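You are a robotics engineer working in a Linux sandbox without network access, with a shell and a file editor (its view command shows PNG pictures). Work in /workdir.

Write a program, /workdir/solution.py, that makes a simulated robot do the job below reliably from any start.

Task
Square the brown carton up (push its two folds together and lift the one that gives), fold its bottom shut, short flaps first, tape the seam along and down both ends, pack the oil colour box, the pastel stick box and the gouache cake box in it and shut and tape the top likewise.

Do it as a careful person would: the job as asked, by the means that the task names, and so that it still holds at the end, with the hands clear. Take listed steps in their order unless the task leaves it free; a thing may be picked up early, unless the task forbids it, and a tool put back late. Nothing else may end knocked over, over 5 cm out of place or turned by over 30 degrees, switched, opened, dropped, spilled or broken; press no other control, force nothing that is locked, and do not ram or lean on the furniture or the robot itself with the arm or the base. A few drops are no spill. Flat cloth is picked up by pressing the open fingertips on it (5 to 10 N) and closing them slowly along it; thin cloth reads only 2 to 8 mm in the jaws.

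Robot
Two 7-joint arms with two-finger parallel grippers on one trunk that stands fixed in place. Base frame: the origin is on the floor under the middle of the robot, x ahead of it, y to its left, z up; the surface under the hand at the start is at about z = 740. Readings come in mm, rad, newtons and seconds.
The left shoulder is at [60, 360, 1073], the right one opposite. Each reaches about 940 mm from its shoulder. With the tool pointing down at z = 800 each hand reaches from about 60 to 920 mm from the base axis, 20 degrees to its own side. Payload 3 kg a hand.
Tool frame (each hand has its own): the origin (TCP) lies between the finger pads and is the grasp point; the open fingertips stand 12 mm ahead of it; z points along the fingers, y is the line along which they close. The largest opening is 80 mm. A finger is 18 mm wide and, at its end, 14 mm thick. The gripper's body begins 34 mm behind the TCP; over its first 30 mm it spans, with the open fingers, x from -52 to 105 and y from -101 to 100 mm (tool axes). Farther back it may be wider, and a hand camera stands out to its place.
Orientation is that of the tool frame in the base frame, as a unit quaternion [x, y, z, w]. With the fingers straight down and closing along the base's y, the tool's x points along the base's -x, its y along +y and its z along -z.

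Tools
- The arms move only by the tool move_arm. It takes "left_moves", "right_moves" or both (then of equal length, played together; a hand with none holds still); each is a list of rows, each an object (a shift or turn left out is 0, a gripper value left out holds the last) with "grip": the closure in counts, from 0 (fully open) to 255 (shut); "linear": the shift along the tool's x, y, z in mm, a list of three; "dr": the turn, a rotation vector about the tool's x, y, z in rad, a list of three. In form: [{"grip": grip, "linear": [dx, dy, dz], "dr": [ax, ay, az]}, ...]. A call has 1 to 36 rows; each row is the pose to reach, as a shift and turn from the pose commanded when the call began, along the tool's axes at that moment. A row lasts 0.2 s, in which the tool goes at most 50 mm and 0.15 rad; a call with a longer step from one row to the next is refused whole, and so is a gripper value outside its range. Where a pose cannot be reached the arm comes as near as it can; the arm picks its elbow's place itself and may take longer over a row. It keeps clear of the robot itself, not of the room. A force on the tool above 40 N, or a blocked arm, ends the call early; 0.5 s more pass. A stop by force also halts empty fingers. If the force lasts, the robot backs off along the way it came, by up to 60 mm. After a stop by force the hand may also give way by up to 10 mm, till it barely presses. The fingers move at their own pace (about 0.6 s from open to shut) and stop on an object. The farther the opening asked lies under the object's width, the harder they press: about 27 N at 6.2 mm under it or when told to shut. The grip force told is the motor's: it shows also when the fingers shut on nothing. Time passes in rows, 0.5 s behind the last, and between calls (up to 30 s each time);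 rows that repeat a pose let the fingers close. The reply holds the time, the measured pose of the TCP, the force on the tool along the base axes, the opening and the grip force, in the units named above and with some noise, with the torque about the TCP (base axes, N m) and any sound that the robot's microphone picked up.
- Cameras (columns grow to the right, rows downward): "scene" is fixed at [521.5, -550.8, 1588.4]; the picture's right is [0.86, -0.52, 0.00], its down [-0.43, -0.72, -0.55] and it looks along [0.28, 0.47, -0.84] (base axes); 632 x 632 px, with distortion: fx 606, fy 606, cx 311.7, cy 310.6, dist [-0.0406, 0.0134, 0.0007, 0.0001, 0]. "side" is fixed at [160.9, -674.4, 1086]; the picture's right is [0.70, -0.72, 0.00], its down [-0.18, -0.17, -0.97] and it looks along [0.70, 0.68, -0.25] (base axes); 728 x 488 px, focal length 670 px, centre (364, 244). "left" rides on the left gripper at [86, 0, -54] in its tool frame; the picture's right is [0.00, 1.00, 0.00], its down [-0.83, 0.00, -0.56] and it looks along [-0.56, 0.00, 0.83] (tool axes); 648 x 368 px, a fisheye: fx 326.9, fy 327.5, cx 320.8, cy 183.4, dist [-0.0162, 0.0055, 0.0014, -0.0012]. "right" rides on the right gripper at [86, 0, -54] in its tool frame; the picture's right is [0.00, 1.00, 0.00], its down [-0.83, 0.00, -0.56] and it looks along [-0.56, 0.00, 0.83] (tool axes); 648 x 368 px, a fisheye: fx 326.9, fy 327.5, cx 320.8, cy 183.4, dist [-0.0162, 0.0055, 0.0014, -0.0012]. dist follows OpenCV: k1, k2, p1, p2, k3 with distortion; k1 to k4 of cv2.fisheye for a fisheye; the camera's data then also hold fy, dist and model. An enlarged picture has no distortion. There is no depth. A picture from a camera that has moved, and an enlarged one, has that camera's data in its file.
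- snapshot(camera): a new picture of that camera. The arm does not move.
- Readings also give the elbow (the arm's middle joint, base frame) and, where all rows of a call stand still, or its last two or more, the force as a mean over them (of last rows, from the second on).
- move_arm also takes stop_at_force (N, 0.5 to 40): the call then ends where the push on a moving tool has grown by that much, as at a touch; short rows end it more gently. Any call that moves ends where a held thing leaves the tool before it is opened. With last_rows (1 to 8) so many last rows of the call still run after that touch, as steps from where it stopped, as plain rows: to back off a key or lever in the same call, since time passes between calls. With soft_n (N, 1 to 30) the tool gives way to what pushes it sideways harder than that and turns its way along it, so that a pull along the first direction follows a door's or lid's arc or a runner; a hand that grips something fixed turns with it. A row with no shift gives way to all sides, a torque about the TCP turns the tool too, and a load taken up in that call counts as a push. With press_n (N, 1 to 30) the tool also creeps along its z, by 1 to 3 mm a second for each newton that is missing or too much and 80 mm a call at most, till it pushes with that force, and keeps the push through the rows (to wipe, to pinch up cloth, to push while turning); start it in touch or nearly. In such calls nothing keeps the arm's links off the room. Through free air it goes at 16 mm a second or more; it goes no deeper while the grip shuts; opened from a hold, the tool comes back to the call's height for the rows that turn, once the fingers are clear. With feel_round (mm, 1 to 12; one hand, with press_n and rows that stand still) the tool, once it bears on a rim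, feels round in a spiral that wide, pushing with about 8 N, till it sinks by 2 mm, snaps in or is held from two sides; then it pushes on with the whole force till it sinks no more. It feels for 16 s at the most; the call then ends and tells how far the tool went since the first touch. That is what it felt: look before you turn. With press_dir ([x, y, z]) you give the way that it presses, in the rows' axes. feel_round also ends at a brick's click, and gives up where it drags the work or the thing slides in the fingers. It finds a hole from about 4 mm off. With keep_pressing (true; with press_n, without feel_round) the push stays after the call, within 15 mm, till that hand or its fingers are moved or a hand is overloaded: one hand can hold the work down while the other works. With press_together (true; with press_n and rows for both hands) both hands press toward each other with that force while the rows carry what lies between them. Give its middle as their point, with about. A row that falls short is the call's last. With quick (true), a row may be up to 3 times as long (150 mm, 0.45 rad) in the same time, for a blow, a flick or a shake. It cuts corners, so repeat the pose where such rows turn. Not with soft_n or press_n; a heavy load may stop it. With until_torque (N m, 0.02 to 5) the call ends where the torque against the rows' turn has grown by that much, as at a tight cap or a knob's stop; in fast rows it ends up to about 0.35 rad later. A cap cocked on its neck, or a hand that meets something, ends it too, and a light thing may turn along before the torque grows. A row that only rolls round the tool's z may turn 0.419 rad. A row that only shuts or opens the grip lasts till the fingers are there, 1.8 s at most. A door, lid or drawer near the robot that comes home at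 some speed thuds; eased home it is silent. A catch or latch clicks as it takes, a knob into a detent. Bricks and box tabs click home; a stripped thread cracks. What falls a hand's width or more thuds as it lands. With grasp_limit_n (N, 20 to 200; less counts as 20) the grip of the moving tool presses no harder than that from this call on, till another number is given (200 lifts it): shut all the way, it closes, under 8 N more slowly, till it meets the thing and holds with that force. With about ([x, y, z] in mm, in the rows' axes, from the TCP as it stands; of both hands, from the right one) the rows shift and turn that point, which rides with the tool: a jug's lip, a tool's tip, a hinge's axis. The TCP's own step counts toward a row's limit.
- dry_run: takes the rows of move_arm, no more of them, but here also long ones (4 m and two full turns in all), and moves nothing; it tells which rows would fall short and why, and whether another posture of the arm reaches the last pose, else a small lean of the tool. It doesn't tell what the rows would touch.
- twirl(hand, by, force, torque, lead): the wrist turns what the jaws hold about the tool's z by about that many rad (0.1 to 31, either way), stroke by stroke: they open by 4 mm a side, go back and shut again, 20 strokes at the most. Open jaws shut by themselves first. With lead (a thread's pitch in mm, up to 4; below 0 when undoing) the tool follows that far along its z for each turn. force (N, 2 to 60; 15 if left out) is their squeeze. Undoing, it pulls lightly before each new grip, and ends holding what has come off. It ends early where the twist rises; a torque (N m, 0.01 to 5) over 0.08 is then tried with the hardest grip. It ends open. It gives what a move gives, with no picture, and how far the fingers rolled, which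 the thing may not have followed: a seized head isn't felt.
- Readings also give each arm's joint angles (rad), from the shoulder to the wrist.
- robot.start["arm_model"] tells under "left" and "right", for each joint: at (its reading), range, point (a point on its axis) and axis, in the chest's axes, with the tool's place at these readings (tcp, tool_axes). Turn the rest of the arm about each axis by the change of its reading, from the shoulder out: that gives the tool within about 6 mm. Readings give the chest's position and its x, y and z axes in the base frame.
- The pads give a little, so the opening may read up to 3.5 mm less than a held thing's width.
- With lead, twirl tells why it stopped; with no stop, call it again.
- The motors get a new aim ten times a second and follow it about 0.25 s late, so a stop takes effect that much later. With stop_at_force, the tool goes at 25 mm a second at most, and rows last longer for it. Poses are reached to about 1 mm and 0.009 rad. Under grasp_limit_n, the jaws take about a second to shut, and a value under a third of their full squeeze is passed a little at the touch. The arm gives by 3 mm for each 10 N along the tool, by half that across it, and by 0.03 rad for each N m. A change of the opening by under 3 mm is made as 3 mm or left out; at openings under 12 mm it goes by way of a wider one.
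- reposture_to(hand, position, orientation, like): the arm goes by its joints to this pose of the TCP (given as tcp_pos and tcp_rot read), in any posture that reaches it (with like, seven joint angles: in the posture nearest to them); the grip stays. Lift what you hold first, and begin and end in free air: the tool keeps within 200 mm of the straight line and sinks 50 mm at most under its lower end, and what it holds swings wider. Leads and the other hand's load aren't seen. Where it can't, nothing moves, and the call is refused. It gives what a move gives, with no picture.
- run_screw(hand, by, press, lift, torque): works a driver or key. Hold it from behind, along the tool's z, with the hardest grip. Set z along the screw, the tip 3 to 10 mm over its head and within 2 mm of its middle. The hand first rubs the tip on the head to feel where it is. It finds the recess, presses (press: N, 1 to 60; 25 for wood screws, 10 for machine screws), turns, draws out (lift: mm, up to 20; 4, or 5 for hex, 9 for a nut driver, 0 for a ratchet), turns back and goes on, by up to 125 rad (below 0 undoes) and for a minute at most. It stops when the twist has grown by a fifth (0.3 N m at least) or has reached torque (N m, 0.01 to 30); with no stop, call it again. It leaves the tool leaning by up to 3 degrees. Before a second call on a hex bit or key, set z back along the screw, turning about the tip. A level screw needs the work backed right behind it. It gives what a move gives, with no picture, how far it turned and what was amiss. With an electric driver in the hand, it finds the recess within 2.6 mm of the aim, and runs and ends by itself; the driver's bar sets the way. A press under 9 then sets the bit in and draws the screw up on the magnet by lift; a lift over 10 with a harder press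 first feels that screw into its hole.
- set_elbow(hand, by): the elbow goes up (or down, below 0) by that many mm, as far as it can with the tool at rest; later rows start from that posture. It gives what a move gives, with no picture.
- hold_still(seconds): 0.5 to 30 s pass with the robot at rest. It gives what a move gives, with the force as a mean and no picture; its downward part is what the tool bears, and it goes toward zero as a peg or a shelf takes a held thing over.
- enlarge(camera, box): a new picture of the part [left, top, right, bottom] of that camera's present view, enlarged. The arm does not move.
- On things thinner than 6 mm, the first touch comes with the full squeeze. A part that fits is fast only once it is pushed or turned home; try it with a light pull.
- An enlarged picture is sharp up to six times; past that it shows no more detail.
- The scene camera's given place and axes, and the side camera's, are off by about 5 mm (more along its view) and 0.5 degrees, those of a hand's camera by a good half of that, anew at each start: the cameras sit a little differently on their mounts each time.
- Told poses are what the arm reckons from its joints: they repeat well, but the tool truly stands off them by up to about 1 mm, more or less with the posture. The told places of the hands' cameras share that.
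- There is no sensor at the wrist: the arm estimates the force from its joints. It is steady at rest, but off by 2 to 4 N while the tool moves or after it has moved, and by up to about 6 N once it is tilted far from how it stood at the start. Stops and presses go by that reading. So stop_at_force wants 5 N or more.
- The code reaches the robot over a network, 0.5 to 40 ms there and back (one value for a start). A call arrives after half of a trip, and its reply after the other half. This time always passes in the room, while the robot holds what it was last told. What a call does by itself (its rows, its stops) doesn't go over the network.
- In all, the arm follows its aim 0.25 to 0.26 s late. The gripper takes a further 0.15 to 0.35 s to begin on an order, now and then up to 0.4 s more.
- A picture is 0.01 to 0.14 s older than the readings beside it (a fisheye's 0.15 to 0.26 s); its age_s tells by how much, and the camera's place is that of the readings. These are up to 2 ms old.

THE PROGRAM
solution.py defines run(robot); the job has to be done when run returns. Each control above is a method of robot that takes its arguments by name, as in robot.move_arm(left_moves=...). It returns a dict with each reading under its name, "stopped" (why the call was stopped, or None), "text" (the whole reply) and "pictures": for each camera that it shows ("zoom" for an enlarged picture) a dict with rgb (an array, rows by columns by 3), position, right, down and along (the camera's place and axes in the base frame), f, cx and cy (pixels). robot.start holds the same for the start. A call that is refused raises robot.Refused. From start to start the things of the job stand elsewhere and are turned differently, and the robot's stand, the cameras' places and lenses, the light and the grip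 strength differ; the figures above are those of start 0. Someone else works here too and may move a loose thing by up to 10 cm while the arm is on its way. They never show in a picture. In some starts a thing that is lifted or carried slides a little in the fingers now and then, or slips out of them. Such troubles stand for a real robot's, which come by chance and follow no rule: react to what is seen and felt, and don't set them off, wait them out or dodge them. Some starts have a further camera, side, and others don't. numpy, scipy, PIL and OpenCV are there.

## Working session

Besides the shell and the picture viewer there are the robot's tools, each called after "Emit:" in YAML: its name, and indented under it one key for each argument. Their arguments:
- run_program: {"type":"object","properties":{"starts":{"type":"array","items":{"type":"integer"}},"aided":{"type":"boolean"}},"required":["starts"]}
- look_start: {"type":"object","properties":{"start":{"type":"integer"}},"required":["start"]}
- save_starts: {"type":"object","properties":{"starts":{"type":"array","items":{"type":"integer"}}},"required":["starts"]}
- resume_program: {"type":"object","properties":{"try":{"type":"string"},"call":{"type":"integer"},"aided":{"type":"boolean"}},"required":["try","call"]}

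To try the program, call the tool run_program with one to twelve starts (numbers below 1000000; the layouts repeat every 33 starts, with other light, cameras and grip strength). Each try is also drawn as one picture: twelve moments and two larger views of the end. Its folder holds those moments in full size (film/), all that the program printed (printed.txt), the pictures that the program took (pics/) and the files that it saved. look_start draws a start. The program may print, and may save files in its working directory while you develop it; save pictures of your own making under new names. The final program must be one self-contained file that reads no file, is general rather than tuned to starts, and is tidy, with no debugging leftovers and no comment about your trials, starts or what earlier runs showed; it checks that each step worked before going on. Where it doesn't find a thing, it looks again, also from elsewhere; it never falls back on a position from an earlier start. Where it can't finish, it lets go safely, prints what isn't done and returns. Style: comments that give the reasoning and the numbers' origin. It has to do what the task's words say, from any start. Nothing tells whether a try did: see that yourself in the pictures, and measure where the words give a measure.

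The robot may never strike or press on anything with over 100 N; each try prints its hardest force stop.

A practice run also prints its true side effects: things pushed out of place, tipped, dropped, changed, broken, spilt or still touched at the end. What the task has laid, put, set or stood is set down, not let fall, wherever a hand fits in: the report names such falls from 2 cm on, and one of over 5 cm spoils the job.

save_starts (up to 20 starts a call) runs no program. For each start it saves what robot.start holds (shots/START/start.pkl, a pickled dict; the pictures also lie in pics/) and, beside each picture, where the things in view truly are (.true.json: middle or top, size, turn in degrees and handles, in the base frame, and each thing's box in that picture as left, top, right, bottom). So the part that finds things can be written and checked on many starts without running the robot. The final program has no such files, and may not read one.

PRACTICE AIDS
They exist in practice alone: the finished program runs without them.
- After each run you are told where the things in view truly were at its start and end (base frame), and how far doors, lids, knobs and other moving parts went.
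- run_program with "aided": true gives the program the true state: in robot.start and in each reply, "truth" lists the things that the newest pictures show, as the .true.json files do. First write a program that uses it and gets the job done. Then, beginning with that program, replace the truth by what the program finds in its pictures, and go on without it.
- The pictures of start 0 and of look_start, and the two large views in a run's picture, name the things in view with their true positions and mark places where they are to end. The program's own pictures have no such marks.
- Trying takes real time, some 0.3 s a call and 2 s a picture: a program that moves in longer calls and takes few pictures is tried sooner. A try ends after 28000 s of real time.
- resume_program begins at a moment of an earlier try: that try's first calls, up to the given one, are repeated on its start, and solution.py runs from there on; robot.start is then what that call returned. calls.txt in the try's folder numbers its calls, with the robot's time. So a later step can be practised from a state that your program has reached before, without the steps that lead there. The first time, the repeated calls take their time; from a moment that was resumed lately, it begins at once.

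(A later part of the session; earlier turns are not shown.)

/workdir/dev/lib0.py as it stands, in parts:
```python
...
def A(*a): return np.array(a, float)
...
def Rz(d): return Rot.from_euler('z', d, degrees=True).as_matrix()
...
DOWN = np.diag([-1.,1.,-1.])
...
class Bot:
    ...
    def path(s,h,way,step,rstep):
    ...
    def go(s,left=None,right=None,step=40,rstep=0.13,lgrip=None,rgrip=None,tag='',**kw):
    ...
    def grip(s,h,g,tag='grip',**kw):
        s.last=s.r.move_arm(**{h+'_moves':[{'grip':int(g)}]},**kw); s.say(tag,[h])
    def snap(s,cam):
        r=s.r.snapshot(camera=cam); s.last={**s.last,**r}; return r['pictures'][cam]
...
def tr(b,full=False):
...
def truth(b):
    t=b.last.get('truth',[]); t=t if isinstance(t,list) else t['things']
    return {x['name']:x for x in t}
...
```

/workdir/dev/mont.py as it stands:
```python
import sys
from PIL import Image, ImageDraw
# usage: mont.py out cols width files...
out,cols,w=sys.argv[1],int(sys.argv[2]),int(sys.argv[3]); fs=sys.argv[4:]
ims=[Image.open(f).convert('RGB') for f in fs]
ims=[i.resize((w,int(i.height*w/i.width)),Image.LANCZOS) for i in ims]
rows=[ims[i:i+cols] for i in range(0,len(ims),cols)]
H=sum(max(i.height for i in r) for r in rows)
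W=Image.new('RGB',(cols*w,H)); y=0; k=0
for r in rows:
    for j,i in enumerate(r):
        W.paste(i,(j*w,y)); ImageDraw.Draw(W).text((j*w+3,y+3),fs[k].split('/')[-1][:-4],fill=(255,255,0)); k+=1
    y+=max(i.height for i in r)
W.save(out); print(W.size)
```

View /workdir/tmp/a.png

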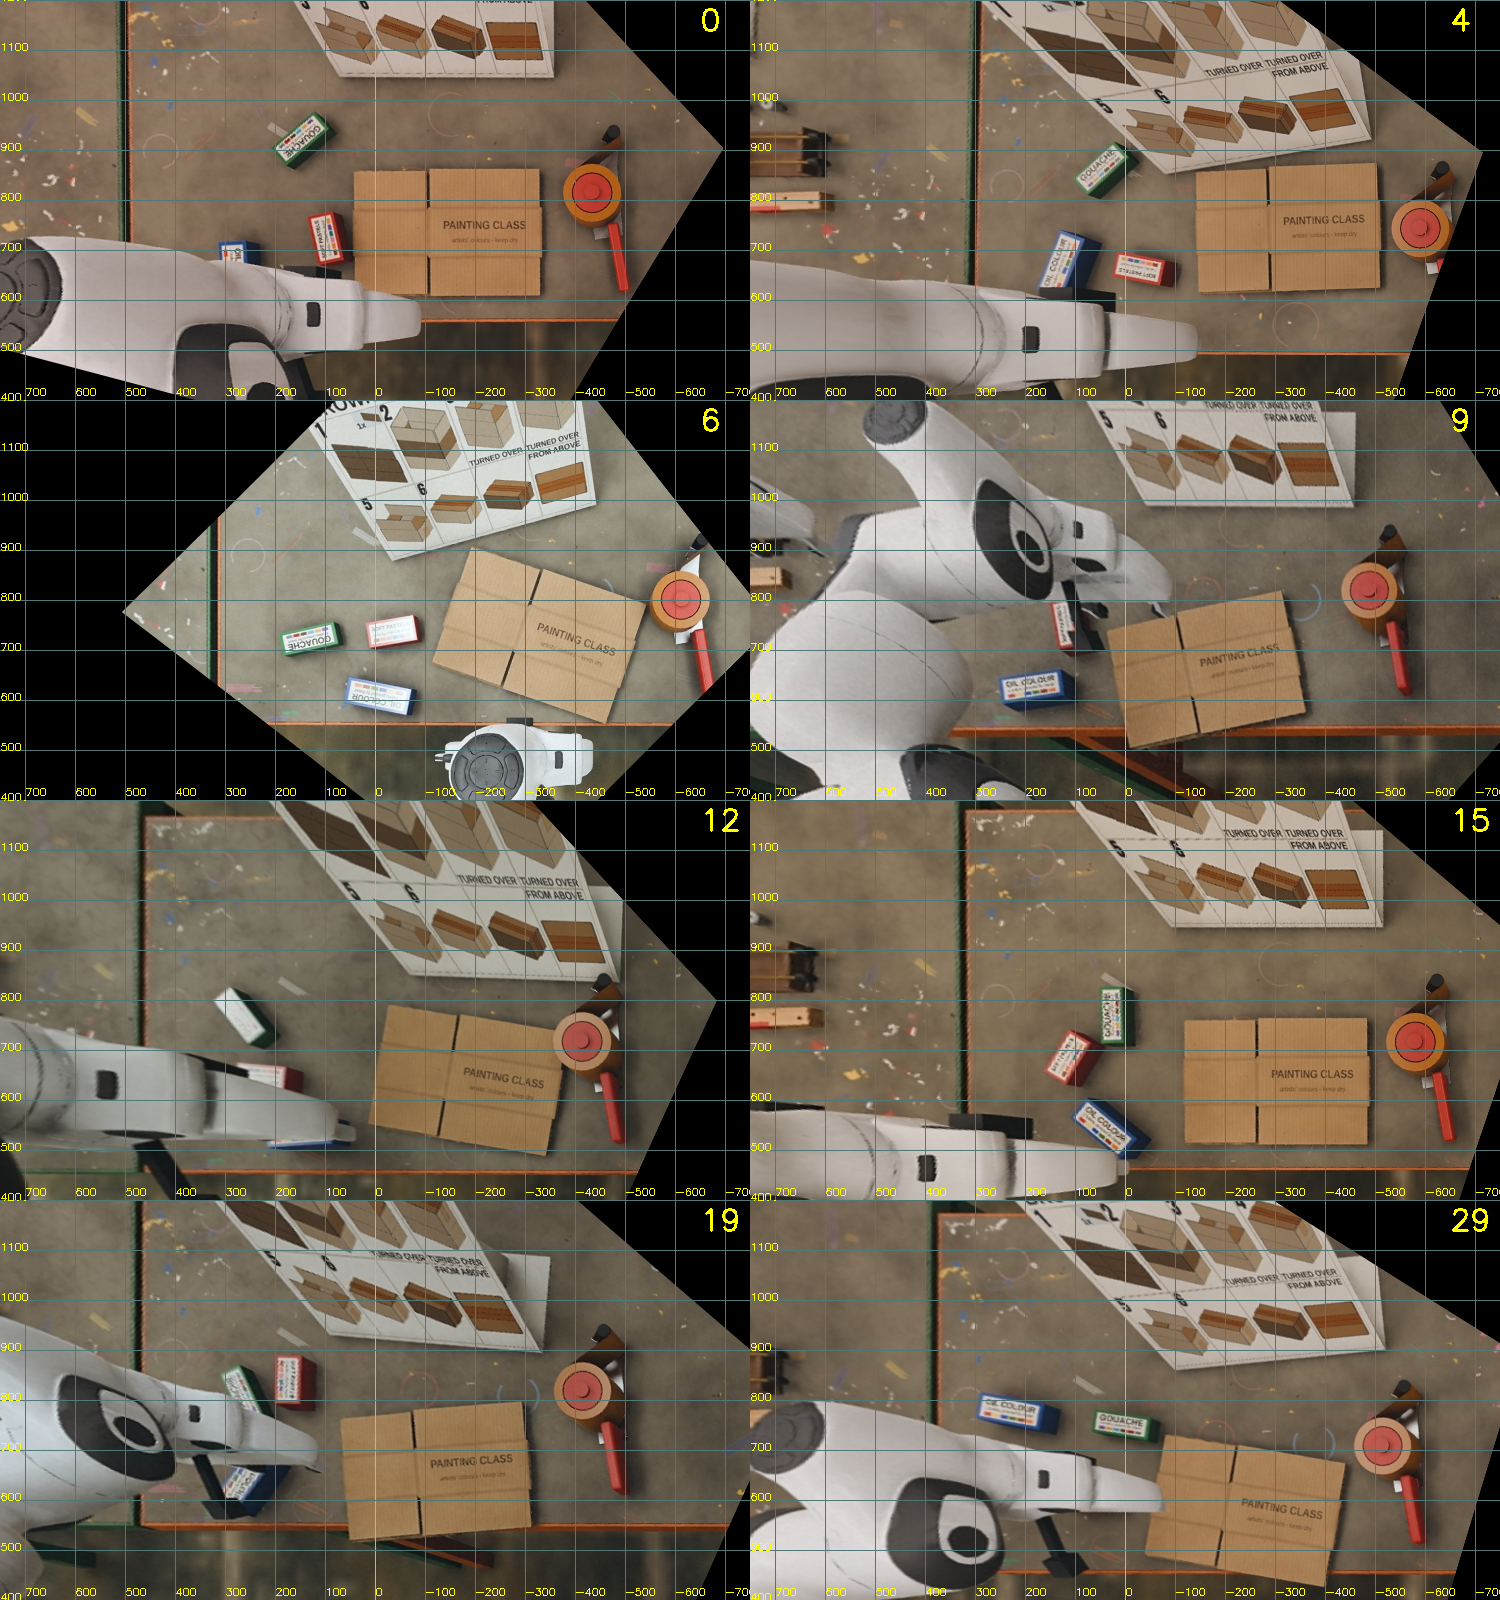

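```bash
cd /workdir && ls dev runs && cat dev/lib0.py && cat dev/kin.py && cat dev/cam.py && cat dev/e1.py
```

```text
dev:
cam.py
e1.py
env.py
kin.py
last.sh
lib0.py
mk.sh
mont.py
summ.py

runs:
003_start0
004_start0
005_start0
006_start13
007_start13
008_start13
009_start13
010_start23
011_start23
012_start23
013_start23
import numpy as np, time, cv2, os
from scipy.spatial.transform import Rotation as Rot, Slerp
from PIL import Image
np.set_printoptions(precision=1, suppress=True, linewidth=160)
def A(*a): return np.array(a, float)
def unit(v): v=np.asarray(v,float); return v/np.linalg.norm(v)
def Rz(d): return Rot.from_euler('z', d, degrees=True).as_matrix()
def Ry(d): return Rot.from_euler('y', d, degrees=True).as_matrix()
def Rx(d): return Rot.from_euler('x', d, degrees=True).as_matrix()
def Rax(ax,d): return Rot.from_rotvec(unit(ax)*np.radians(d)).as_matrix()
DOWN = np.diag([-1.,1.,-1.])
def frame(z, x=None, y=None):
    z=unit(z)
    if x is not None:
        x=unit(np.asarray(x,float)-z*np.dot(x,z)); y=np.cross(z,x)
    else:
        y=unit(np.asarray(y,float)-z*np.dot(y,z)); x=np.cross(y,z)
    return np.column_stack([x,y,z])
class Bot:
    def __init__(s, robot):
        s.r=robot; s.last=robot.start
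        s.cmd={h:s.meas(h) for h in ('left','right')}
        s.n=0
    def meas(s,h):
        return np.array(s.last[h+'_tcp_pos'],float), Rot.from_quat(s.last[h+'_tcp_rot']).as_matrix()
    def force(s,h): return np.array(s.last[h+'_contact_force'],float)
    def path(s,h,way,step,rstep):
        p,R=s.cmd[h]; out=[]
        for q,Q in way:
            q=p if q is None else np.asarray(q,float); Q=R if Q is None else Q
            rv=Rot.from_matrix(Q@R.T).as_rotvec()
            n=max(1,int(np.ceil(max(np.linalg.norm(q-p)/step,np.linalg.norm(rv)/rstep)-1e-6)))
            for i in range(1,n+1):
                out.append((p+(q-p)*i/n, Rot.from_rotvec(rv*i/n).as_matrix()@R))
            p,R=q,Q
        return out
    def rows(s,h,poses,grip=None):
        p0,R0=s.cmd[h]; rows=[]
        for p,R in poses:
            r={'linear':[float(v) for v in R0.T@(p-p0)],'dr':[float(v) for v in Rot.from_matrix(R0.T@R).as_rotvec()]}
            if grip is not None: r['grip']=int(grip)
            rows.append(r)
        return rows
    def go(s,left=None,right=None,step=40,rstep=0.13,lgrip=None,rgrip=None,tag='',**kw):
        P={h:s.path(h,w,step,rstep) for h,w in (('left',left),('right',right)) if w is not None}
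        n=max(len(v) for v in P.values())
        for h in P: P[h]=P[h]+[P[h][-1]]*(n-len(P[h]))
        for i in range(0,n,36):
            a={h+'_moves':s.rows(h,P[h][i:i+36],lgrip if h=='left' else rgrip) for h in P}
            t0=time.time()
            s.last=s.r.move_arm(**a,**kw)
            for h in P: s.cmd[h]=P[h][i:i+36][-1]
            if s.last['stopped'] or 'out of reach' in s.last['text']:
                for h in P: s.cmd[h]=s.meas(h)
                break
        if tag is not None: s.say(tag,list(P))
        return s.last
    def say(s,tag,hs=('left','right')):
        o=f"[{s.last['t']:.1f}] {tag}"
        for h in hs:
            p,R=s.meas(h)
            o+=f" | {h[0]} p{p} e{p-s.cmd[h][0]} a{np.degrees(np.linalg.norm(Rot.from_matrix(R@s.cmd[h][1].T).as_rotvec())):.1f} F{s.force(h)} o{s.last[h+'_opening']}"
        if s.last['stopped']: o+=' STOP '+str(s.last['stopped'])[8:75]
        for l in s.last['text'].split('\n'):
            if not l.startswith(('t:','left_','right_','chest','left joints','right joints','stopped in')): o+=' // '+l[:200]
        print(o)
    def grip(s,h,g,tag='grip',**kw):
        s.last=s.r.move_arm(**{h+'_moves':[{'grip':int(g)}]},**kw); s.say(tag,[h])
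    def snap(s,cam):
        r=s.r.snapshot(camera=cam); s.last={**s.last,**r}; return r['pictures'][cam]
    def zoom(s,cam,box):
        r=s.r.enlarge(camera=cam,box=[int(b) for b in box]); return r['pictures']['zoom']

    def wait(s,t): s.last=s.r.hold_still(seconds=t)
    def q(s,h): return np.array(s.last[h+'_joint angles'])
    def repo(s,h,p,R,like=None,tag='repo'):
        a=dict(hand=h,position=[float(v) for v in p],orientation=[float(v) for v in Rot.from_matrix(R).as_quat()])
        if like is not None: a['like']=[float(v) for v in like]
        s.last=s.r.reposture_to(**a); s.cmd[h]=(np.asarray(p,float),R); s.say(tag,[h])
def tr(b,full=False):
    T={t['name']:t for t in b.last.get('truth',[])} if isinstance(b.last.get('truth',[]),list) else {t['name']:t for t in b.last['truth']['things']}
    o=''
    for n,t in sorted(T.items()):
        if 'left wall' in n or 'back wall' in n: continue
        if n=='brown carton': o+=f"C{t['centre']} y{t['yaw']} t{t['tilt']} "
        elif n=='red tape gun': o+=f"G{t['centre']} y{t['yaw']} t{t['tilt']} "
        elif 'now' in t: o+=''.join(w[0] for w in n.split()[2:])+f"={t['now']:.0f} "
    print('   T:',o)
    return T
def truth(b):
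    t=b.last.get('truth',[]); t=t if isinstance(t,list) else t['things']
    return {x['name']:x for x in t}
def fs(b,tag=''):
    T=truth(b); c=T.get('brown carton',{}); w=T.get('brown carton right wall',{})
    print(f"  {tag} Lp{b.meas('left')[0]} F{b.force('left')} Rp{b.meas('right')[0]} F{b.force('right')} C{c.get('centre')} t{c.get('tilt')} rw{w.get('now')}", b.last['stopped'] or '')
def gs(b,tag):
    T=truth(b); g=T.get('red tape gun',{}); p,R=b.meas('right')
    rel=R.T@(np.array(g['centre'])-p) if g else None
    print(f" {tag} p{p} F{b.force('right')} M{np.round(b.last['right_moment'],2).tolist()} o{b.last['right_opening']} g{b.last['right_grasp_force']} rel{rel} t{g.get('tilt')}", (b.last['stopped'] or '')[:70], [l for l in b.last['text'].split('\n') if not l.startswith(('t:','left','right_','right joints','chest','stopped'))] or '')
class Kin:
    def __init__(s, start, h):
        m=start['arm_model'][h]
        C=np.array(start['chest axes'],float).T; c=np.array(start['chest position'],float)
        s.at=np.array(m['at']); s.lo,s.hi=np.array(m['range']).T
        s.pt=np.array(m['point'])@C.T+c; s.ax=np.array([unit(a) for a in m['axis']])@C.T
        s.p0=C@np.array(m['tcp'])+c
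        s.R0=Rot.from_matrix(C@np.array(m['tool_axes']).T).as_matrix()
    def fk(s,q):
        Rs=Rot.from_rotvec(s.ax*(np.asarray(q)-s.at)[:,None]).as_matrix()
        R=np.eye(3); t=np.zeros(3); P=np.zeros((7,3)); W=np.zeros((7,3))
        for i in range(7):
            P[i]=R@s.pt[i]+t; W[i]=R@s.ax[i]
            R=R@Rs[i]; t=P[i]-R@s.pt[i]
        return R@s.p0+t, R@s.R0, P, W
    def ik(s,p,R,q0,it=60,margin=0.03):
        q=np.array(q0,float)
        for k in range(it):
            pp,RR,P,W=s.fk(q)
            e=np.r_[(p-pp)/300, Rot.from_matrix(R@RR.T).as_rotvec()]
            if np.linalg.norm(e)<1e-3: return q,0.
            J=np.vstack([np.cross(W,pp-P).T/300,W.T])
            n=np.linalg.norm(e)
            if n>0.4: e=e*0.4/n
            free=np.ones(7)
            for _ in range(3):
                Jf=J*free
                dq=Jf.T@np.linalg.solve(Jf@Jf.T+1e-3*np.eye(6),e)
                bad=((q+dq>s.hi-margin)&(dq>0))|((q+dq<s.lo+margin)&(dq<0))
                if not bad.any(): break
                free[bad]=0
            q=np.clip(q+dq,s.lo+margin,s.hi-margin)
        return q,n*300
def project(c,P):
    P=np.asarray(P,float); d=P-np.asarray(c['position'])
    x=d@np.asarray(c['right']); y=d@np.asarray(c['down']); z=d@np.asarray(c['along'])
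    fy=c.get('fy',c['f']); k=c.get('dist')
    if c.get('model')=='fisheye':
        r=np.hypot(x,y)+1e-9; th=np.arctan2(r,z); t2=th*th
        g=th*(1+t2*(k[0]+t2*(k[1]+t2*(k[2]+t2*k[3]))))/r
        u,v=x*g,y*g
    else:
        z=np.maximum(z,1e-3); u,v=x/z,y/z
        if k is not None:
            r2=np.minimum(u*u+v*v,2); g=1+r2*(k[0]+r2*(k[1]+r2*k[4]))
            u,v=u*g+2*k[2]*u*v+k[3]*(r2+2*u*u), v*g+k[2]*(r2+2*v*v)+2*k[3]*u*v
    return np.stack([c['f']*u+c['cx'],fy*v+c['cy']],-1)
def ortho(c,o,ex,ey,w,h,res=1.):
    # picture of the plane through o: columns along ex, rows along ey, centred on o
    j,i=np.meshgrid((np.arange(int(w/res))+.5)*res-w/2,(np.arange(int(h/res))+.5)*res-h/2)
    uv=project(c,np.asarray(o,float)+j[...,None]*np.asarray(ex,float)+i[...,None]*np.asarray(ey,float)).astype(np.float32)
    return cv2.remap(c['rgb'],uv[...,0],uv[...,1],cv2.INTER_LINEAR)
def loadpic(f):
    import json
    c=json.load(open(f+'.json')); c['rgb']=np.array(Image.open(f+'.png').convert('RGB')); return c
def grid(im,w,h,res,stepmm=10,off=(0,0)):
    im=im.copy()
    for x in np.arange(np.ceil((off[0]-w/2)/stepmm)*stepmm,off[0]+w/2,stepmm):
        X=int(round((x-off[0]+w/2)/res-.5)); cv2.line(im,(X,0),(X,im.shape[0]),(0,255,255) if x%50==0 else (90,140,140),1)
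        if x%50==0 or stepmm<10 and x%10==0: cv2.putText(im,str(int(x)),(X+2,12),0,0.4,(255,255,0))
    for y in np.arange(np.ceil((off[1]-h/2)/stepmm)*stepmm,off[1]+h/2,stepmm):
        Y=int(round((y-off[1]+h/2)/res-.5)); cv2.line(im,(0,Y),(im.shape[1],Y),(0,255,255) if y%50==0 else (90,140,140),1)
        if y%50==0 or stepmm<10 and y%10==0: cv2.putText(im,str(int(y)),(2,Y-2),0,0.4,(255,255,0))
    return im
def campose(pos, along, right):
    a=unit(along); r=unit(np.asarray(right,float)-a*np.dot(right,a)); d=np.cross(a,r)
    Ct=np.column_stack([[0,1,0],unit([-0.827,0,-0.562]),unit([-0.562,0,0.827])])
    R=np.column_stack([r,d,a])@Ct.T
    return np.asarray(pos,float)-R@A(86,0,-54), R

def run(robot):
    b=Bot(robot); b.snap('right')
    ro=A(140.5,-51,0)-A(-54,-17.5,0)
    def at(x,z,th,y=-235):
        G=Ry(th)@Rx(90); return A(x,y,z)-G@ro, G@DOWN
    b.go(left=[(A(650,-60,850),None),campose((620,20,900),(60,-255,-130),(1,0,0))],right=[at(780,800,45)],tag=None)
    b.snap('left')
    b.go(right=[at(780,770,45)],step=8,tag=None)
    for z in (762,758,754):
        b.go(right=[at(780,z,45)],step=4,tag=None); gs(b,f'z{z}')
    b.wait(1.5)
    for x in (770,740,700,660):
        b.go(right=[at(x,754,45)],step=6,tag=None); gs(b,f'x{x}')
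    b.zoom('left',[174,64,474,304])
    b.go(right=[at(650,800,45)],step=6,tag=None); gs(b,'up'); b.zoom('left',[174,64,474,304])
```

View /workdir/start0/pics/000_scene.png

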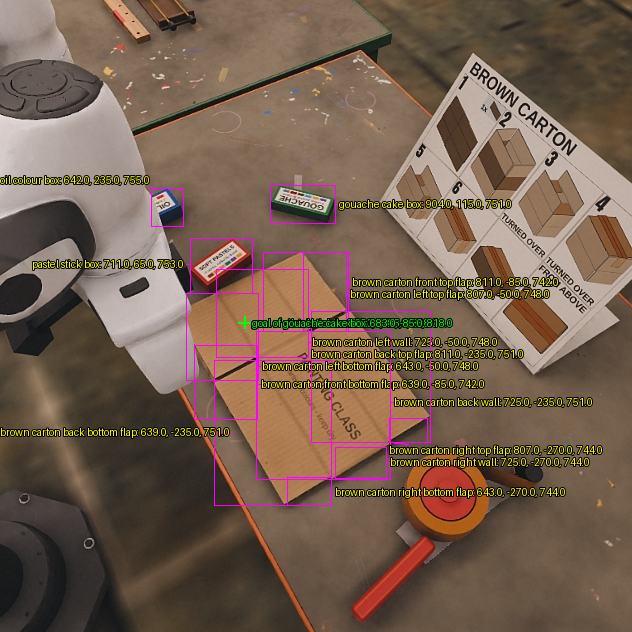

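```bash
cd /workdir && cat dev/env.py dev/mk.sh dev/last.sh && python3 -c "
import json
t=json.load(open('shots/0/pics/000_scene.true.json'))
for x in (t if isinstance(t,list) else t['things']): print(x)
print([k for k in t] if isinstance(t,dict) else '')
"; ls runs/012_start23 runs/012_start23/pics; cat runs/012_start23/calls.txt | head -30
```

```text
import pickle,json,glob,sys
for f in ['lib0','kin','cam']: exec(open(f'/workdir/dev/{f}.py').read())
def start(s): return pickle.load(open(f'/workdir/shots/{s}/start.pkl','rb'))
#!/bin/bash
cd /workdir; cat "$@" > solution.py; python3 -m py_compile solution.py
#!/bin/bash
# montage of the newest run's own pictures: last.sh cols width [grep pattern]
cd /workdir; d=$(ls -d runs/* | sort -V | tail -1); cd $d/pics; python3 /workdir/dev/mont.py /workdir/tmp/a.png $1 $2 $(ls *.png | grep -v ^000 | grep -E "${3:-.}"); date
{'name': 'brown carton', 'centre': [725.0, -85.0, 742.0], 'size': [220.0, 96.0, 4.0], 'yaw': -90.0, 'tilt': 0, 'foot_top_z': [740.0, 743.0]}
{'name': 'oil colour box', 'centre': [642.0, 235.0, 755.0], 'size': [125.0, 52.0, 30.0], 'yaw': -177.0, 'tilt': 0, 'foot_top_z': [740.0, 770.0], 'box': [151, 188, 183, 226]}
{'name': 'brown carton inside', 'top': [683.0, -85.0, 818.0], 'size': [208.0, 138.0], 'yaw': -90.0}
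{'name': 'pastel stick box', 'centre': [711.0, 65.0, 753.0], 'size': [95.0, 50.0, 26.0], 'yaw': 12.0, 'tilt': 0, 'foot_top_z': [740.0, 766.0], 'box': [190, 238, 252, 293]}
{'name': 'gouache cake box', 'centre': [904.0, 115.0, 751.0], 'size': [110.0, 44.0, 22.0], 'yaw': 130.0, 'tilt': 0, 'foot_top_z': [740.0, 762.0], 'box': [270, 185, 335, 223]}
{'name': 'brown carton back bottom flap', 'centre': [639.0, -235.0, 751.0], 'handles': [[609.0, -271.0, 751.0]], 'moves': 'turns', 'axis': [0.0, -1.0, 0.0], 'pivot': [677.0, -235.0, 751.0], 'now': 0.0, 'shut_open': [90.0, 0.0], 'box': [214, 360, 331, 505]}
{'name': 'brown carton left bottom flap', 'centre': [643.0, -50.0, 748.0], 'handles': [[613.0, -74.0, 749.0]], 'moves': 'turns', 'axis': [0.0, -1.0, 0.03], 'pivot': [681.0, -50.0, 748.0], 'now': 0.0, 'shut_open': [90.0, 0.0], 'box': [186, 293, 258, 380]}
{'name': 'brown carton right bottom flap', 'centre': [643.0, -270.0, 744.0], 'handles': [[613.0, -246.0, 744.0]], 'moves': 'turns', 'axis': [0.0, 1.0, -0.03], 'pivot': [681.0, -270.0, 744.0], 'now': -0.0, 'shut_open': [90.0, 0.0], 'box': [287, 477, 331, 505]}
{'name': 'brown carton front bottom flap', 'centre': [639.0, -85.0, 742.0], 'handles': [[609.0, -49.0, 742.0]], 'moves': 'turns', 'axis': [0.0, 1.0, 0.0], 'pivot': [677.0, -85.0, 742.0], 'now': 0.0, 'shut_open': [90.0, 0.0], 'box': [194, 345, 257, 419]}
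{'name': 'brown carton back wall', 'centre': [725.0, -235.0, 751.0], 'moves': 'turns', 'axis': [-1.0, 0.0, 0.0], 'pivot': [725.0, -345.0, 749.0], 'now': 178.0, 'shut_open': [90.0, 0.0], 'box': [256, 331, 390, 479]}
{'name': 'brown carton left wall', 'centre': [725.0, -50.0, 748.0], 'moves': 'turns', 'axis': [-1.0, 0.0, 0.0], 'pivot': [725.0, -125.0, 749.0], 'now': 2.0, 'shut_open': [90.0, 0.0], 'box': [216, 269, 308, 357]}
{'name': 'brown carton right wall', 'centre': [725.0, -270.0, 744.0], 'moves': 'turns', 'axis': [-1.0, 0.0, 0.0], 'pivot': [725.0, -195.0, 743.0], 'now': 2.0, 'shut_open': [90.0, 0.0], 'box': [335, 447, 386, 478]}
{'name': 'brown carton left top flap', 'centre': [807.0, -50.0, 748.0], 'handles': [[837.0, -50.0, 748.0]], 'moves': 'turns', 'axis': [0.0, 1.0, -0.03], 'pivot': [769.0, -50.0, 748.0], 'now': 0.0, 'shut_open': [90.0, 0.0], 'box': [263, 252, 346, 331]}
{'name': 'brown carton back top flap', 'centre': [811.0, -235.0, 751.0], 'handles': [[841.0, -235.0, 751.0]], 'moves': 'turns', 'axis': [0.0, 1.0, 0.0], 'pivot': [773.0, -235.0, 751.0], 'now': 0.0, 'shut_open': [90.0, 0.0], 'box': [311, 311, 430, 442]}
{'name': 'brown carton right top flap', 'centre': [807.0, -270.0, 744.0], 'handles': [[837.0, -270.0, 744.0]], 'moves': 'turns', 'axis': [0.0, -1.0, 0.03], 'pivot': [769.0, -270.0, 744.0], 'now': -0.0, 'shut_open': [90.0, 0.0], 'box': [389, 418, 427, 442]}
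{'name': 'brown carton front top flap', 'centre': [811.0, -85.0, 742.0], 'handles': [[841.0, -85.0, 742.0]], 'moves': 'turns', 'axis': [0.0, -1.0, 0.0], 'pivot': [773.0, -85.0, 742.0], 'now': 0.0, 'shut_open': [90.0, 0.0], 'box': [303, 252, 348, 331]}
['time_s', 'things']
runs/012_start23:
calls.txt
film
film.png
pics
printed.txt
solution.py

runs/012_start23/pics:
000_left.json
000_left.png
000_right.json
000_right.png
000_scene.json
000_scene.png
000_side.json
000_side.png
004_right.json
004_right.png
007_right.json
007_right.png
010_right.json
010_right.png
014_side.json
014_side.png
020_left.json
020_left.png
021_side.json
021_side.png
022_right.json
022_right.png
024_left.json
024_left.png
029_left.json
029_left.png
032_left.json
032_left.png
033_side.json
033_side.png
1 3.2 s move_arm
2 5.1 s move_arm
3 5.1 s snapshot
4 6.6 s move_arm
5 8.5 s move_arm
6 8.5 s snapshot
7 14.2 s move_arm
8 14.2 s snapshot
9 15.6 s move_arm
10 16.3 s move_arm
11 17.0 s move_arm
12 17.0 s snapshot
13 17.9 s move_arm
14 19.2 s move_arm
15 21.1 s move_arm
16 23.0 s move_arm
17 23.0 s snapshot
18 23.1 s snapshot
19 23.1 s snapshot
20 24.8 s move_arm
21 24.8 s snapshot
22 26.6 s move_arm
23 28.3 s move_arm
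24 30.0 s move_arm
25 30.0 s snapshot
26 32.1 s move_arm
27 32.1 s snapshot
28 32.1 s snapshot
```

```bash
cd /workdir && python3 -c "
import json,glob
for s in range(33):
    T={}
    for f in glob.glob(f'shots/{s}/pics/*.true.json'):
        t=json.load(open(f)); t=t if isinstance(t,list) else t['things']
        for x in t: T[x['name']]=x
    def g(n):
        x=T.get(n); 
        return '%4.0f %4.0f %4.0f'%(x['centre'][0],x['centre'][1],x['yaw']) if x else '      -       '
    print('%2d'%s,'C',g('brown carton'),'|O',g('oil colour box'),'|P',g('pastel stick box'),'|Go',g('gouache cake box'),'|gun',g('red tape gun'), len(glob.glob(f'shots/{s}/pics/*.true.json')))
"; nproc; free -g
```

```text
 0 C  725  -85  -90 |O  642  235 -177 |P  711   65   12 |Go  904  115  130 |gun       -        4
 1 C  645 -214 -109 |O  681   11    5 |P  616  128   62 |Go  829   64  -12 |gun  654 -566   10 4
 2 C  690  -93 -100 |O  614  274   22 |P  545  151  155 |Go  718  131  -65 |gun       -        4
 3 C  709  -65  -76 |O  543  157  -82 |P  639  182  -90 |Go  828  144 -128 |gun  654 -416   10 4
 4 C  748 -246  -88 |O  674  104  -21 |P  668  -43   79 |Go  866   40  -47 |gun  704 -616   10 4
 5 C  650 -128  -78 |O  539  123  127 |P  676  222  -74 |Go  747   88 -171 |gun  654 -466   10 4
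 6 C       -        |O  607  -19   79 |P  733  -44  -80 |Go  719  120  103 |gun  754 -616   10 4
 7 C  652 -186  -86 |O  529   72   93 |P  651   -5   14 |Go  826  -15 -111 |gun       -        4
 8 C  712  -82  -97 |O  571  147 -160 |P  812  109  -66 |Go  739  258  153 |gun  704 -416   10 4
 9 C  647  -77  -79 |O  620  182  -82 |P  747  116   11 |Go  897   79  -66 |gun       -        4
10 C  667 -199 -103 |O  585   10  -92 |P  694    9 -138 |Go  782  136 -155 |gun       -        4
11 C  630  -76  -60 |O  583  145   69 |P  693  139  -93 |Go  802  117  103 |gun  704 -466   10 4
12 C  648 -123 -100 |O  524  111  -86 |P  632  191   85 |Go  754  238   39 |gun  654 -466   10 4
13 C  675 -185  -90 |O  585   78  -75 |P  746  119  114 |Go  807    5 -169 |gun       -        4
14 C  712 -216  -86 |O  726  108 -153 |P  736  -27  -96 |Go  878 -162   97 |gun       -        4
15 C  625 -235  -90 |O  531    9 -130 |P  669   82  -31 |Go  752    0    1 |gun       -        4
16 C  675 -235  -90 |O  600  -10  -86 |P  683   18 -107 |Go  852  -90   97 |gun       -        4
17 C  727 -173  -89 |O  649   97  -76 |P  771  123  -89 |Go  867   87 -114 |gun  704 -516   10 4
18 C  598 -238  -17 |O  773  143 -133 |P  550  135 -157 |Go  696   22   19 |gun  654 -516   10 4
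19 C  647  -56  -85 |O  631  221  144 |P  826  142  179 |Go  799  238   25 |gun       -        4
20 C  673 -258 -106 |O  519  -57 -106 |P  618  -47  -79 |Go  748   -6  128 |gun       -        4
21 C  697 -133  -82 |O  562   24   85 |P  816   39  -85 |Go  776  147 -173 |gun       -        4
22 C  662 -113 -105 |O  590  132  -66 |P  707  161  -57 |Go  832  183  -77 |gun       -        4
23 C  675  -85  -90 |O  626  223   42 |P  867  157   64 |Go  730  188  -84 |gun       -        4
24 C  725 -235  -90 |O  628   60  -39 |P  605  -68  -94 |Go  826   48   85 |gun       -        4
25 C  675  -57  -77 |O  542   97  -91 |P  812  148   37 |Go  631  243  142 |gun  704 -466   10 4
26 C  690 -196  -55 |O  640   28  -66 |P  794  -26  179 |Go  848   99   65 |gun  754 -566   10 4
27 C  587 -211    3 |O  614   -2   74 |P  848   84 -115 |Go  591  144  -14 |gun  654 -516   10 4
28 C  675 -185  -90 |O  568  102  -33 |P  690   30  -95 |Go  835   37 -111 |gun       -        4
29 C  588 -181 -100 |O  763  184 -101 |P  596   31  -87 |Go  740  -22  -99 |gun       -        4
30 C  750 -240 -105 |O  671  -39  165 |P  742   87  179 |Go  861  -38  -52 |gun       -        4
31 C  646 -251  -33 |O  582   41  171 |P  767  -44  -73 |Go  787   96   31 |gun  704 -566   10 4
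32 C  612 -112  -97 |O  552  205  -77 |P  641   96  -90 |Go  676  244 -163 |gun  654 -466   10 4
2
               total        used        free      shared  buff/cache   available
Mem:               3           0           3           0           0           3
Swap:              0           0           0
```

```bash
cd /workdir && python3 - <<'E'
import re
s=open('dev/lib0.py').read()
old=s[s.index("    def go(s,"):s.index("        for i in range(0,n,36):")]
new='''    def go(s,left=None,right=None,step=45,rstep=0.14,lgrip=None,rgrip=None,tag='',**kw):
        W={h:w for h,w in (('left',left),('right',right)) if w is not None}
        if len(W)==2 and len(left)==len(right):
            P={h:[] for h in W}; cur=dict(s.cmd)
            for k in range(len(left)):
                nx={h:(cur[h][0] if W[h][k][0] is None else np.asarray(W[h][k][0],float), cur[h][1] if W[h][k][1] is None else W[h][k][1]) for h in W}
                rv={h:Rot.from_matrix(nx[h][1]@cur[h][1].T).as_rotvec() for h in W}
                m=max(1,int(np.ceil(max(max(np.linalg.norm(nx[h][0]-cur[h][0])/step,np.linalg.norm(rv[h])/rstep) for h in W)-1e-6)))
                for h in W:
                    P[h]+=[(cur[h][0]+(nx[h][0]-cur[h][0])*i/m,Rot.from_rotvec(rv[h]*i/m).as_matrix()@cur[h][1]) for i in range(1,m+1)]
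                cur.update(nx)
        else:
            P={h:s.path(h,w,step,rstep) for h,w in W.items()}
        n=max(len(v) for v in P.values())
        for h in P: P[h]=P[h]+[P[h][-1]]*(n-len(P[h]))
'''
s=s.replace(old,new)
open('dev/lib0.py','w').write(s)
E
cat > dev/e1.py <<'E'
def updown(yaw): return Rz(yaw)@DOWN
def wrap(a,c=0,per=360): return (a-c+per/2)%per-per/2+c
def run(robot):
    b=Bot(robot); T=truth(b)
    for n,slot in (('oil colour box',A(870,345)),('gouache cake box',A(870,255))):
        c=A(*T[n]['centre']); R=updown(wrap(T[n]['yaw'],0,180))
        b.go(left=[(A(c[0],c[1],830),R),(A(c[0],c[1],757),R)],tag=None)
        b.grip('left',255,grasp_limit_n=20)
        b.go(left=[(A(c[0],c[1],810),R),(A(*slot,810),DOWN),(A(*slot,770),DOWN),(A(*slot,758),DOWN)],tag=None)
        b.grip('left',0)
        b.go(left=[(A(*slot,830),DOWN)],tag=None)
    c=A(*T['brown carton']['centre'])+A(0,-75,0)
    b.go(left=[(A(650,300,900),updown(90))],right=[(A(c[0],c[1],800),DOWN)],tag=None)
    b.go(right=[(A(c[0],c[1],770),DOWN)],tag='over')
    b.go(right=[(A(c[0],c[1],759),DOWN)],step=6,tag='press'); b.snap('scene'); tr(b)
    b.go(right=[(A(650,50,759),DOWN)],step=25,tag='drag'); tr(b)
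    b.go(right=[(A(650,50,800),DOWN)],tag='up'); tr(b)
E
dev/mk.sh dev/lib0.py dev/kin.py dev/cam.py dev/e1.py
```

```text
(no output)
```

Emit:
run_program:
  starts: [23]
  aided: true

```text
start 23: the program ran to its end; ended at 31 s after 16 calls; force stops 0; side effects: none; picture: runs/014_start23/film.png
truly, at the start (base frame, mm): brown carton middle [675.0, -85.0, 742.0], turned -90.0 degrees; oil colour box middle [626.0, 223.0, 755.0], turned 42.0 degrees; brown carton inside top [633.0, -85.0, 818.0], turned -90.0 degrees; pastel stick box middle [867.0, 157.0, 753.0], turned 64.0 degrees; gouache cake box middle [730.0, 188.0, 751.0], turned -84.0 degrees; brown carton back bottom flap middle [589.0, -235.0, 751.0], turned to 0.0 degrees (shut 90.0, open 0.0); brown carton front bottom flap middle [589.0, -85.0, 742.0], turned to 0.0 degrees (shut 90.0, open 0.0); brown carton back wall middle [675.0, -235.0, 751.0], turned to 178.0 degrees (shut 90.0, open 0.0); brown carton right bottom flap middle [593.0, -270.0, 744.0], turned to -0.0 degrees (shut 90.0, open 0.0); brown carton left bottom flap middle [593.0, -50.0, 748.0], turned to 0.0 degrees (shut 90.0, open 0.0); brown carton right wall middle [675.0, -270.0, 744.0], turned to 2.0 degrees (shut 90.0, open 0.0); brown carton left wall middle [675.0, -50.0, 748.0], turned to 2.0 degrees (shut 90.0, open 0.0); brown carton back top flap middle [761.0, -235.0, 751.0], turned to 0.0 degrees (shut 90.0, open 0.0); brown carton front top flap middle [761.0, -85.0, 742.0], turned to 0.0 degrees (shut 90.0, open 0.0); brown carton right top flap middle [757.0, -270.0, 744.0], turned to -0.0 degrees (shut 90.0, open 0.0); brown carton left top flap middle [757.0, -50.0, 748.0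], turned to 0.0 degrees (shut 90.0, open 0.0)
truly, at the end (base frame, mm): brown carton middle [657.0, 113.0, 742.0], turned -92.0 degrees; oil colour box middle [865.0, 344.0, 755.0], turned 1.0 degrees; brown carton inside top [615.0, 114.0, 818.0], turned -92.0 degrees; pastel stick box middle [867.0, 157.0, 753.0], turned 64.0 degrees; gouache cake box middle [678.0, 279.0, 751.0], turned -53.0 degrees; brown carton back wall middle [652.0, -37.0, 751.0], turned to 178.0 degrees (shut 90.0, open 0.0); brown carton left wall middle [659.0, 148.0, 748.0], turned to 2.0 degrees (shut 90.0, open 0.0); brown carton front bottom flap middle [571.0, 116.0, 742.0], turned to 0.0 degrees (shut 90.0, open 0.0); brown carton front top flap middle [744.0, 110.0, 742.0], turned to 0.0 degrees (shut 90.0, open 0.0); brown carton back bottom flap middle [565.0, -34.0, 751.0], turned to 0.0 degrees (shut 90.0, open 0.0); brown carton right wall middle [650.0, -72.0, 744.0], turned to 2.0 degrees (shut 90.0, open 0.0); brown carton back top flap middle [738.0, -40.0, 751.0], turned to 0.0 degrees (shut 90.0, open 0.0); brown carton left bottom flap middle [576.0, 151.0, 748.0], turned to 0.0 degrees (shut 90.0, open 0.0); brown carton left top flap middle [741.0, 145.0, 748.0], turned to 0.0 degrees (shut 90.0, open 0.0); brown carton right bottom flap middle [568.0, -69.0, 744.0], turned to -0.0 degrees (shut 90.0, open 0.0); brown carton right top flap middle [733.0, -75.0, 744.0], turned to -0.0 degrees (shut 90.0, open 0.0)
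truly, parts that move: brown carton back bottom flap turns from 90 (shut) to 0 (open) degrees: 0 at the start, 0 to 0 on the way, 0 at the end; brown carton front bottom flap turns from 90 (shut) to 0 (open) degrees: 0 at the start, 0 to 0 on the way, 0 at the end; brown carton back wall turns from 90 (shut) to 0 (open) degrees: 178 at the start, 178 to 178 on the way, 178 at the end; brown carton right bottom flap turns from 90 (shut) to 0 (open) degrees: -0 at the start, -0 to -0 on the way, -0 at the end; brown carton left bottom flap turns from 90 (shut) to 0 (open) degrees: 0 at the start, 0 to 0 on the way, 0 at the end; brown carton right wall turns from 90 (shut) to 0 (open) degrees: 2 at the start, 2 to 2 on the way, 2 at the end; brown carton left wall turns from 90 (shut) to 0 (open) degrees: 2 at the start, 2 to 2 on the way, 2 at the end; brown carton back top flap turns from 90 (shut) to 0 (open) degrees: 0 at the start, 0 to 0 on the way, 0 at the end
[4.6] grip | l p[625.8 223.4 757.2] e[-0.2  0.4  0.2] a0.2 F[0.3 0.8 2.6] o51.3
[8.3] grip | l p[864.9 343.6 810.8] e[ 0.3 -0.2  0.9] a0.1 F[ 1.  -0.5  0.1] o80.2
[17.6] grip | l p[730.2 187.2 756.3] e[ 0.2 -0.8 -0.7] a0.3 F[-0.1 -0.9  0.9] o0.0
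[22.0] grip | l p[857.4 248.7 809.3] e[ 0.  -0.2 -1. ] a0.0 F[ 1.4 -0.7 -0.1] o80.2
[26.9] over | r p[ 674.6 -160.3  769.8] e[-0.4 -0.3 -0.2] a0.0 F[1.8 0.9 1.6] o80.2
[27.8] press | r p[ 675.3 -160.3  764.1] e[ 0.3 -0.3  5.1] a0.3 F[-2.3  0.3 11.5] o80.2
   T: C[675.0, -85.0, 742.0] y-90.0 t0 bbf=0 btf=0 fbf=0 ftf=0 lbf=0 ltf=0 rbf=-0 rtf=-0 rw=2 
[30.2] drag | r p[651.6  49.  764. ] e[ 1.6 -1.   5. ] a0.5 F[ 1.4 -4.2  8.5] o80.2
   T: C[658.0, 113.0, 742.0] y-92.0 t0 bbf=0 btf=0 fbf=0 ftf=0 lbf=0 ltf=0 rbf=-0 rtf=-0 rw=2 
[30.9] up | r p[649.8  49.8 798.8] e[-0.2 -0.2 -1.2] a0.2 F[0.7 2.  1.7] o80.2
   T: C[657.0, 113.0, 742.0] y-92.0 t0 bbf=0 btf=0 fbf=0 ftf=0 lbf=0 ltf=0 rbf=-0 rtf=-0 rw=2
```

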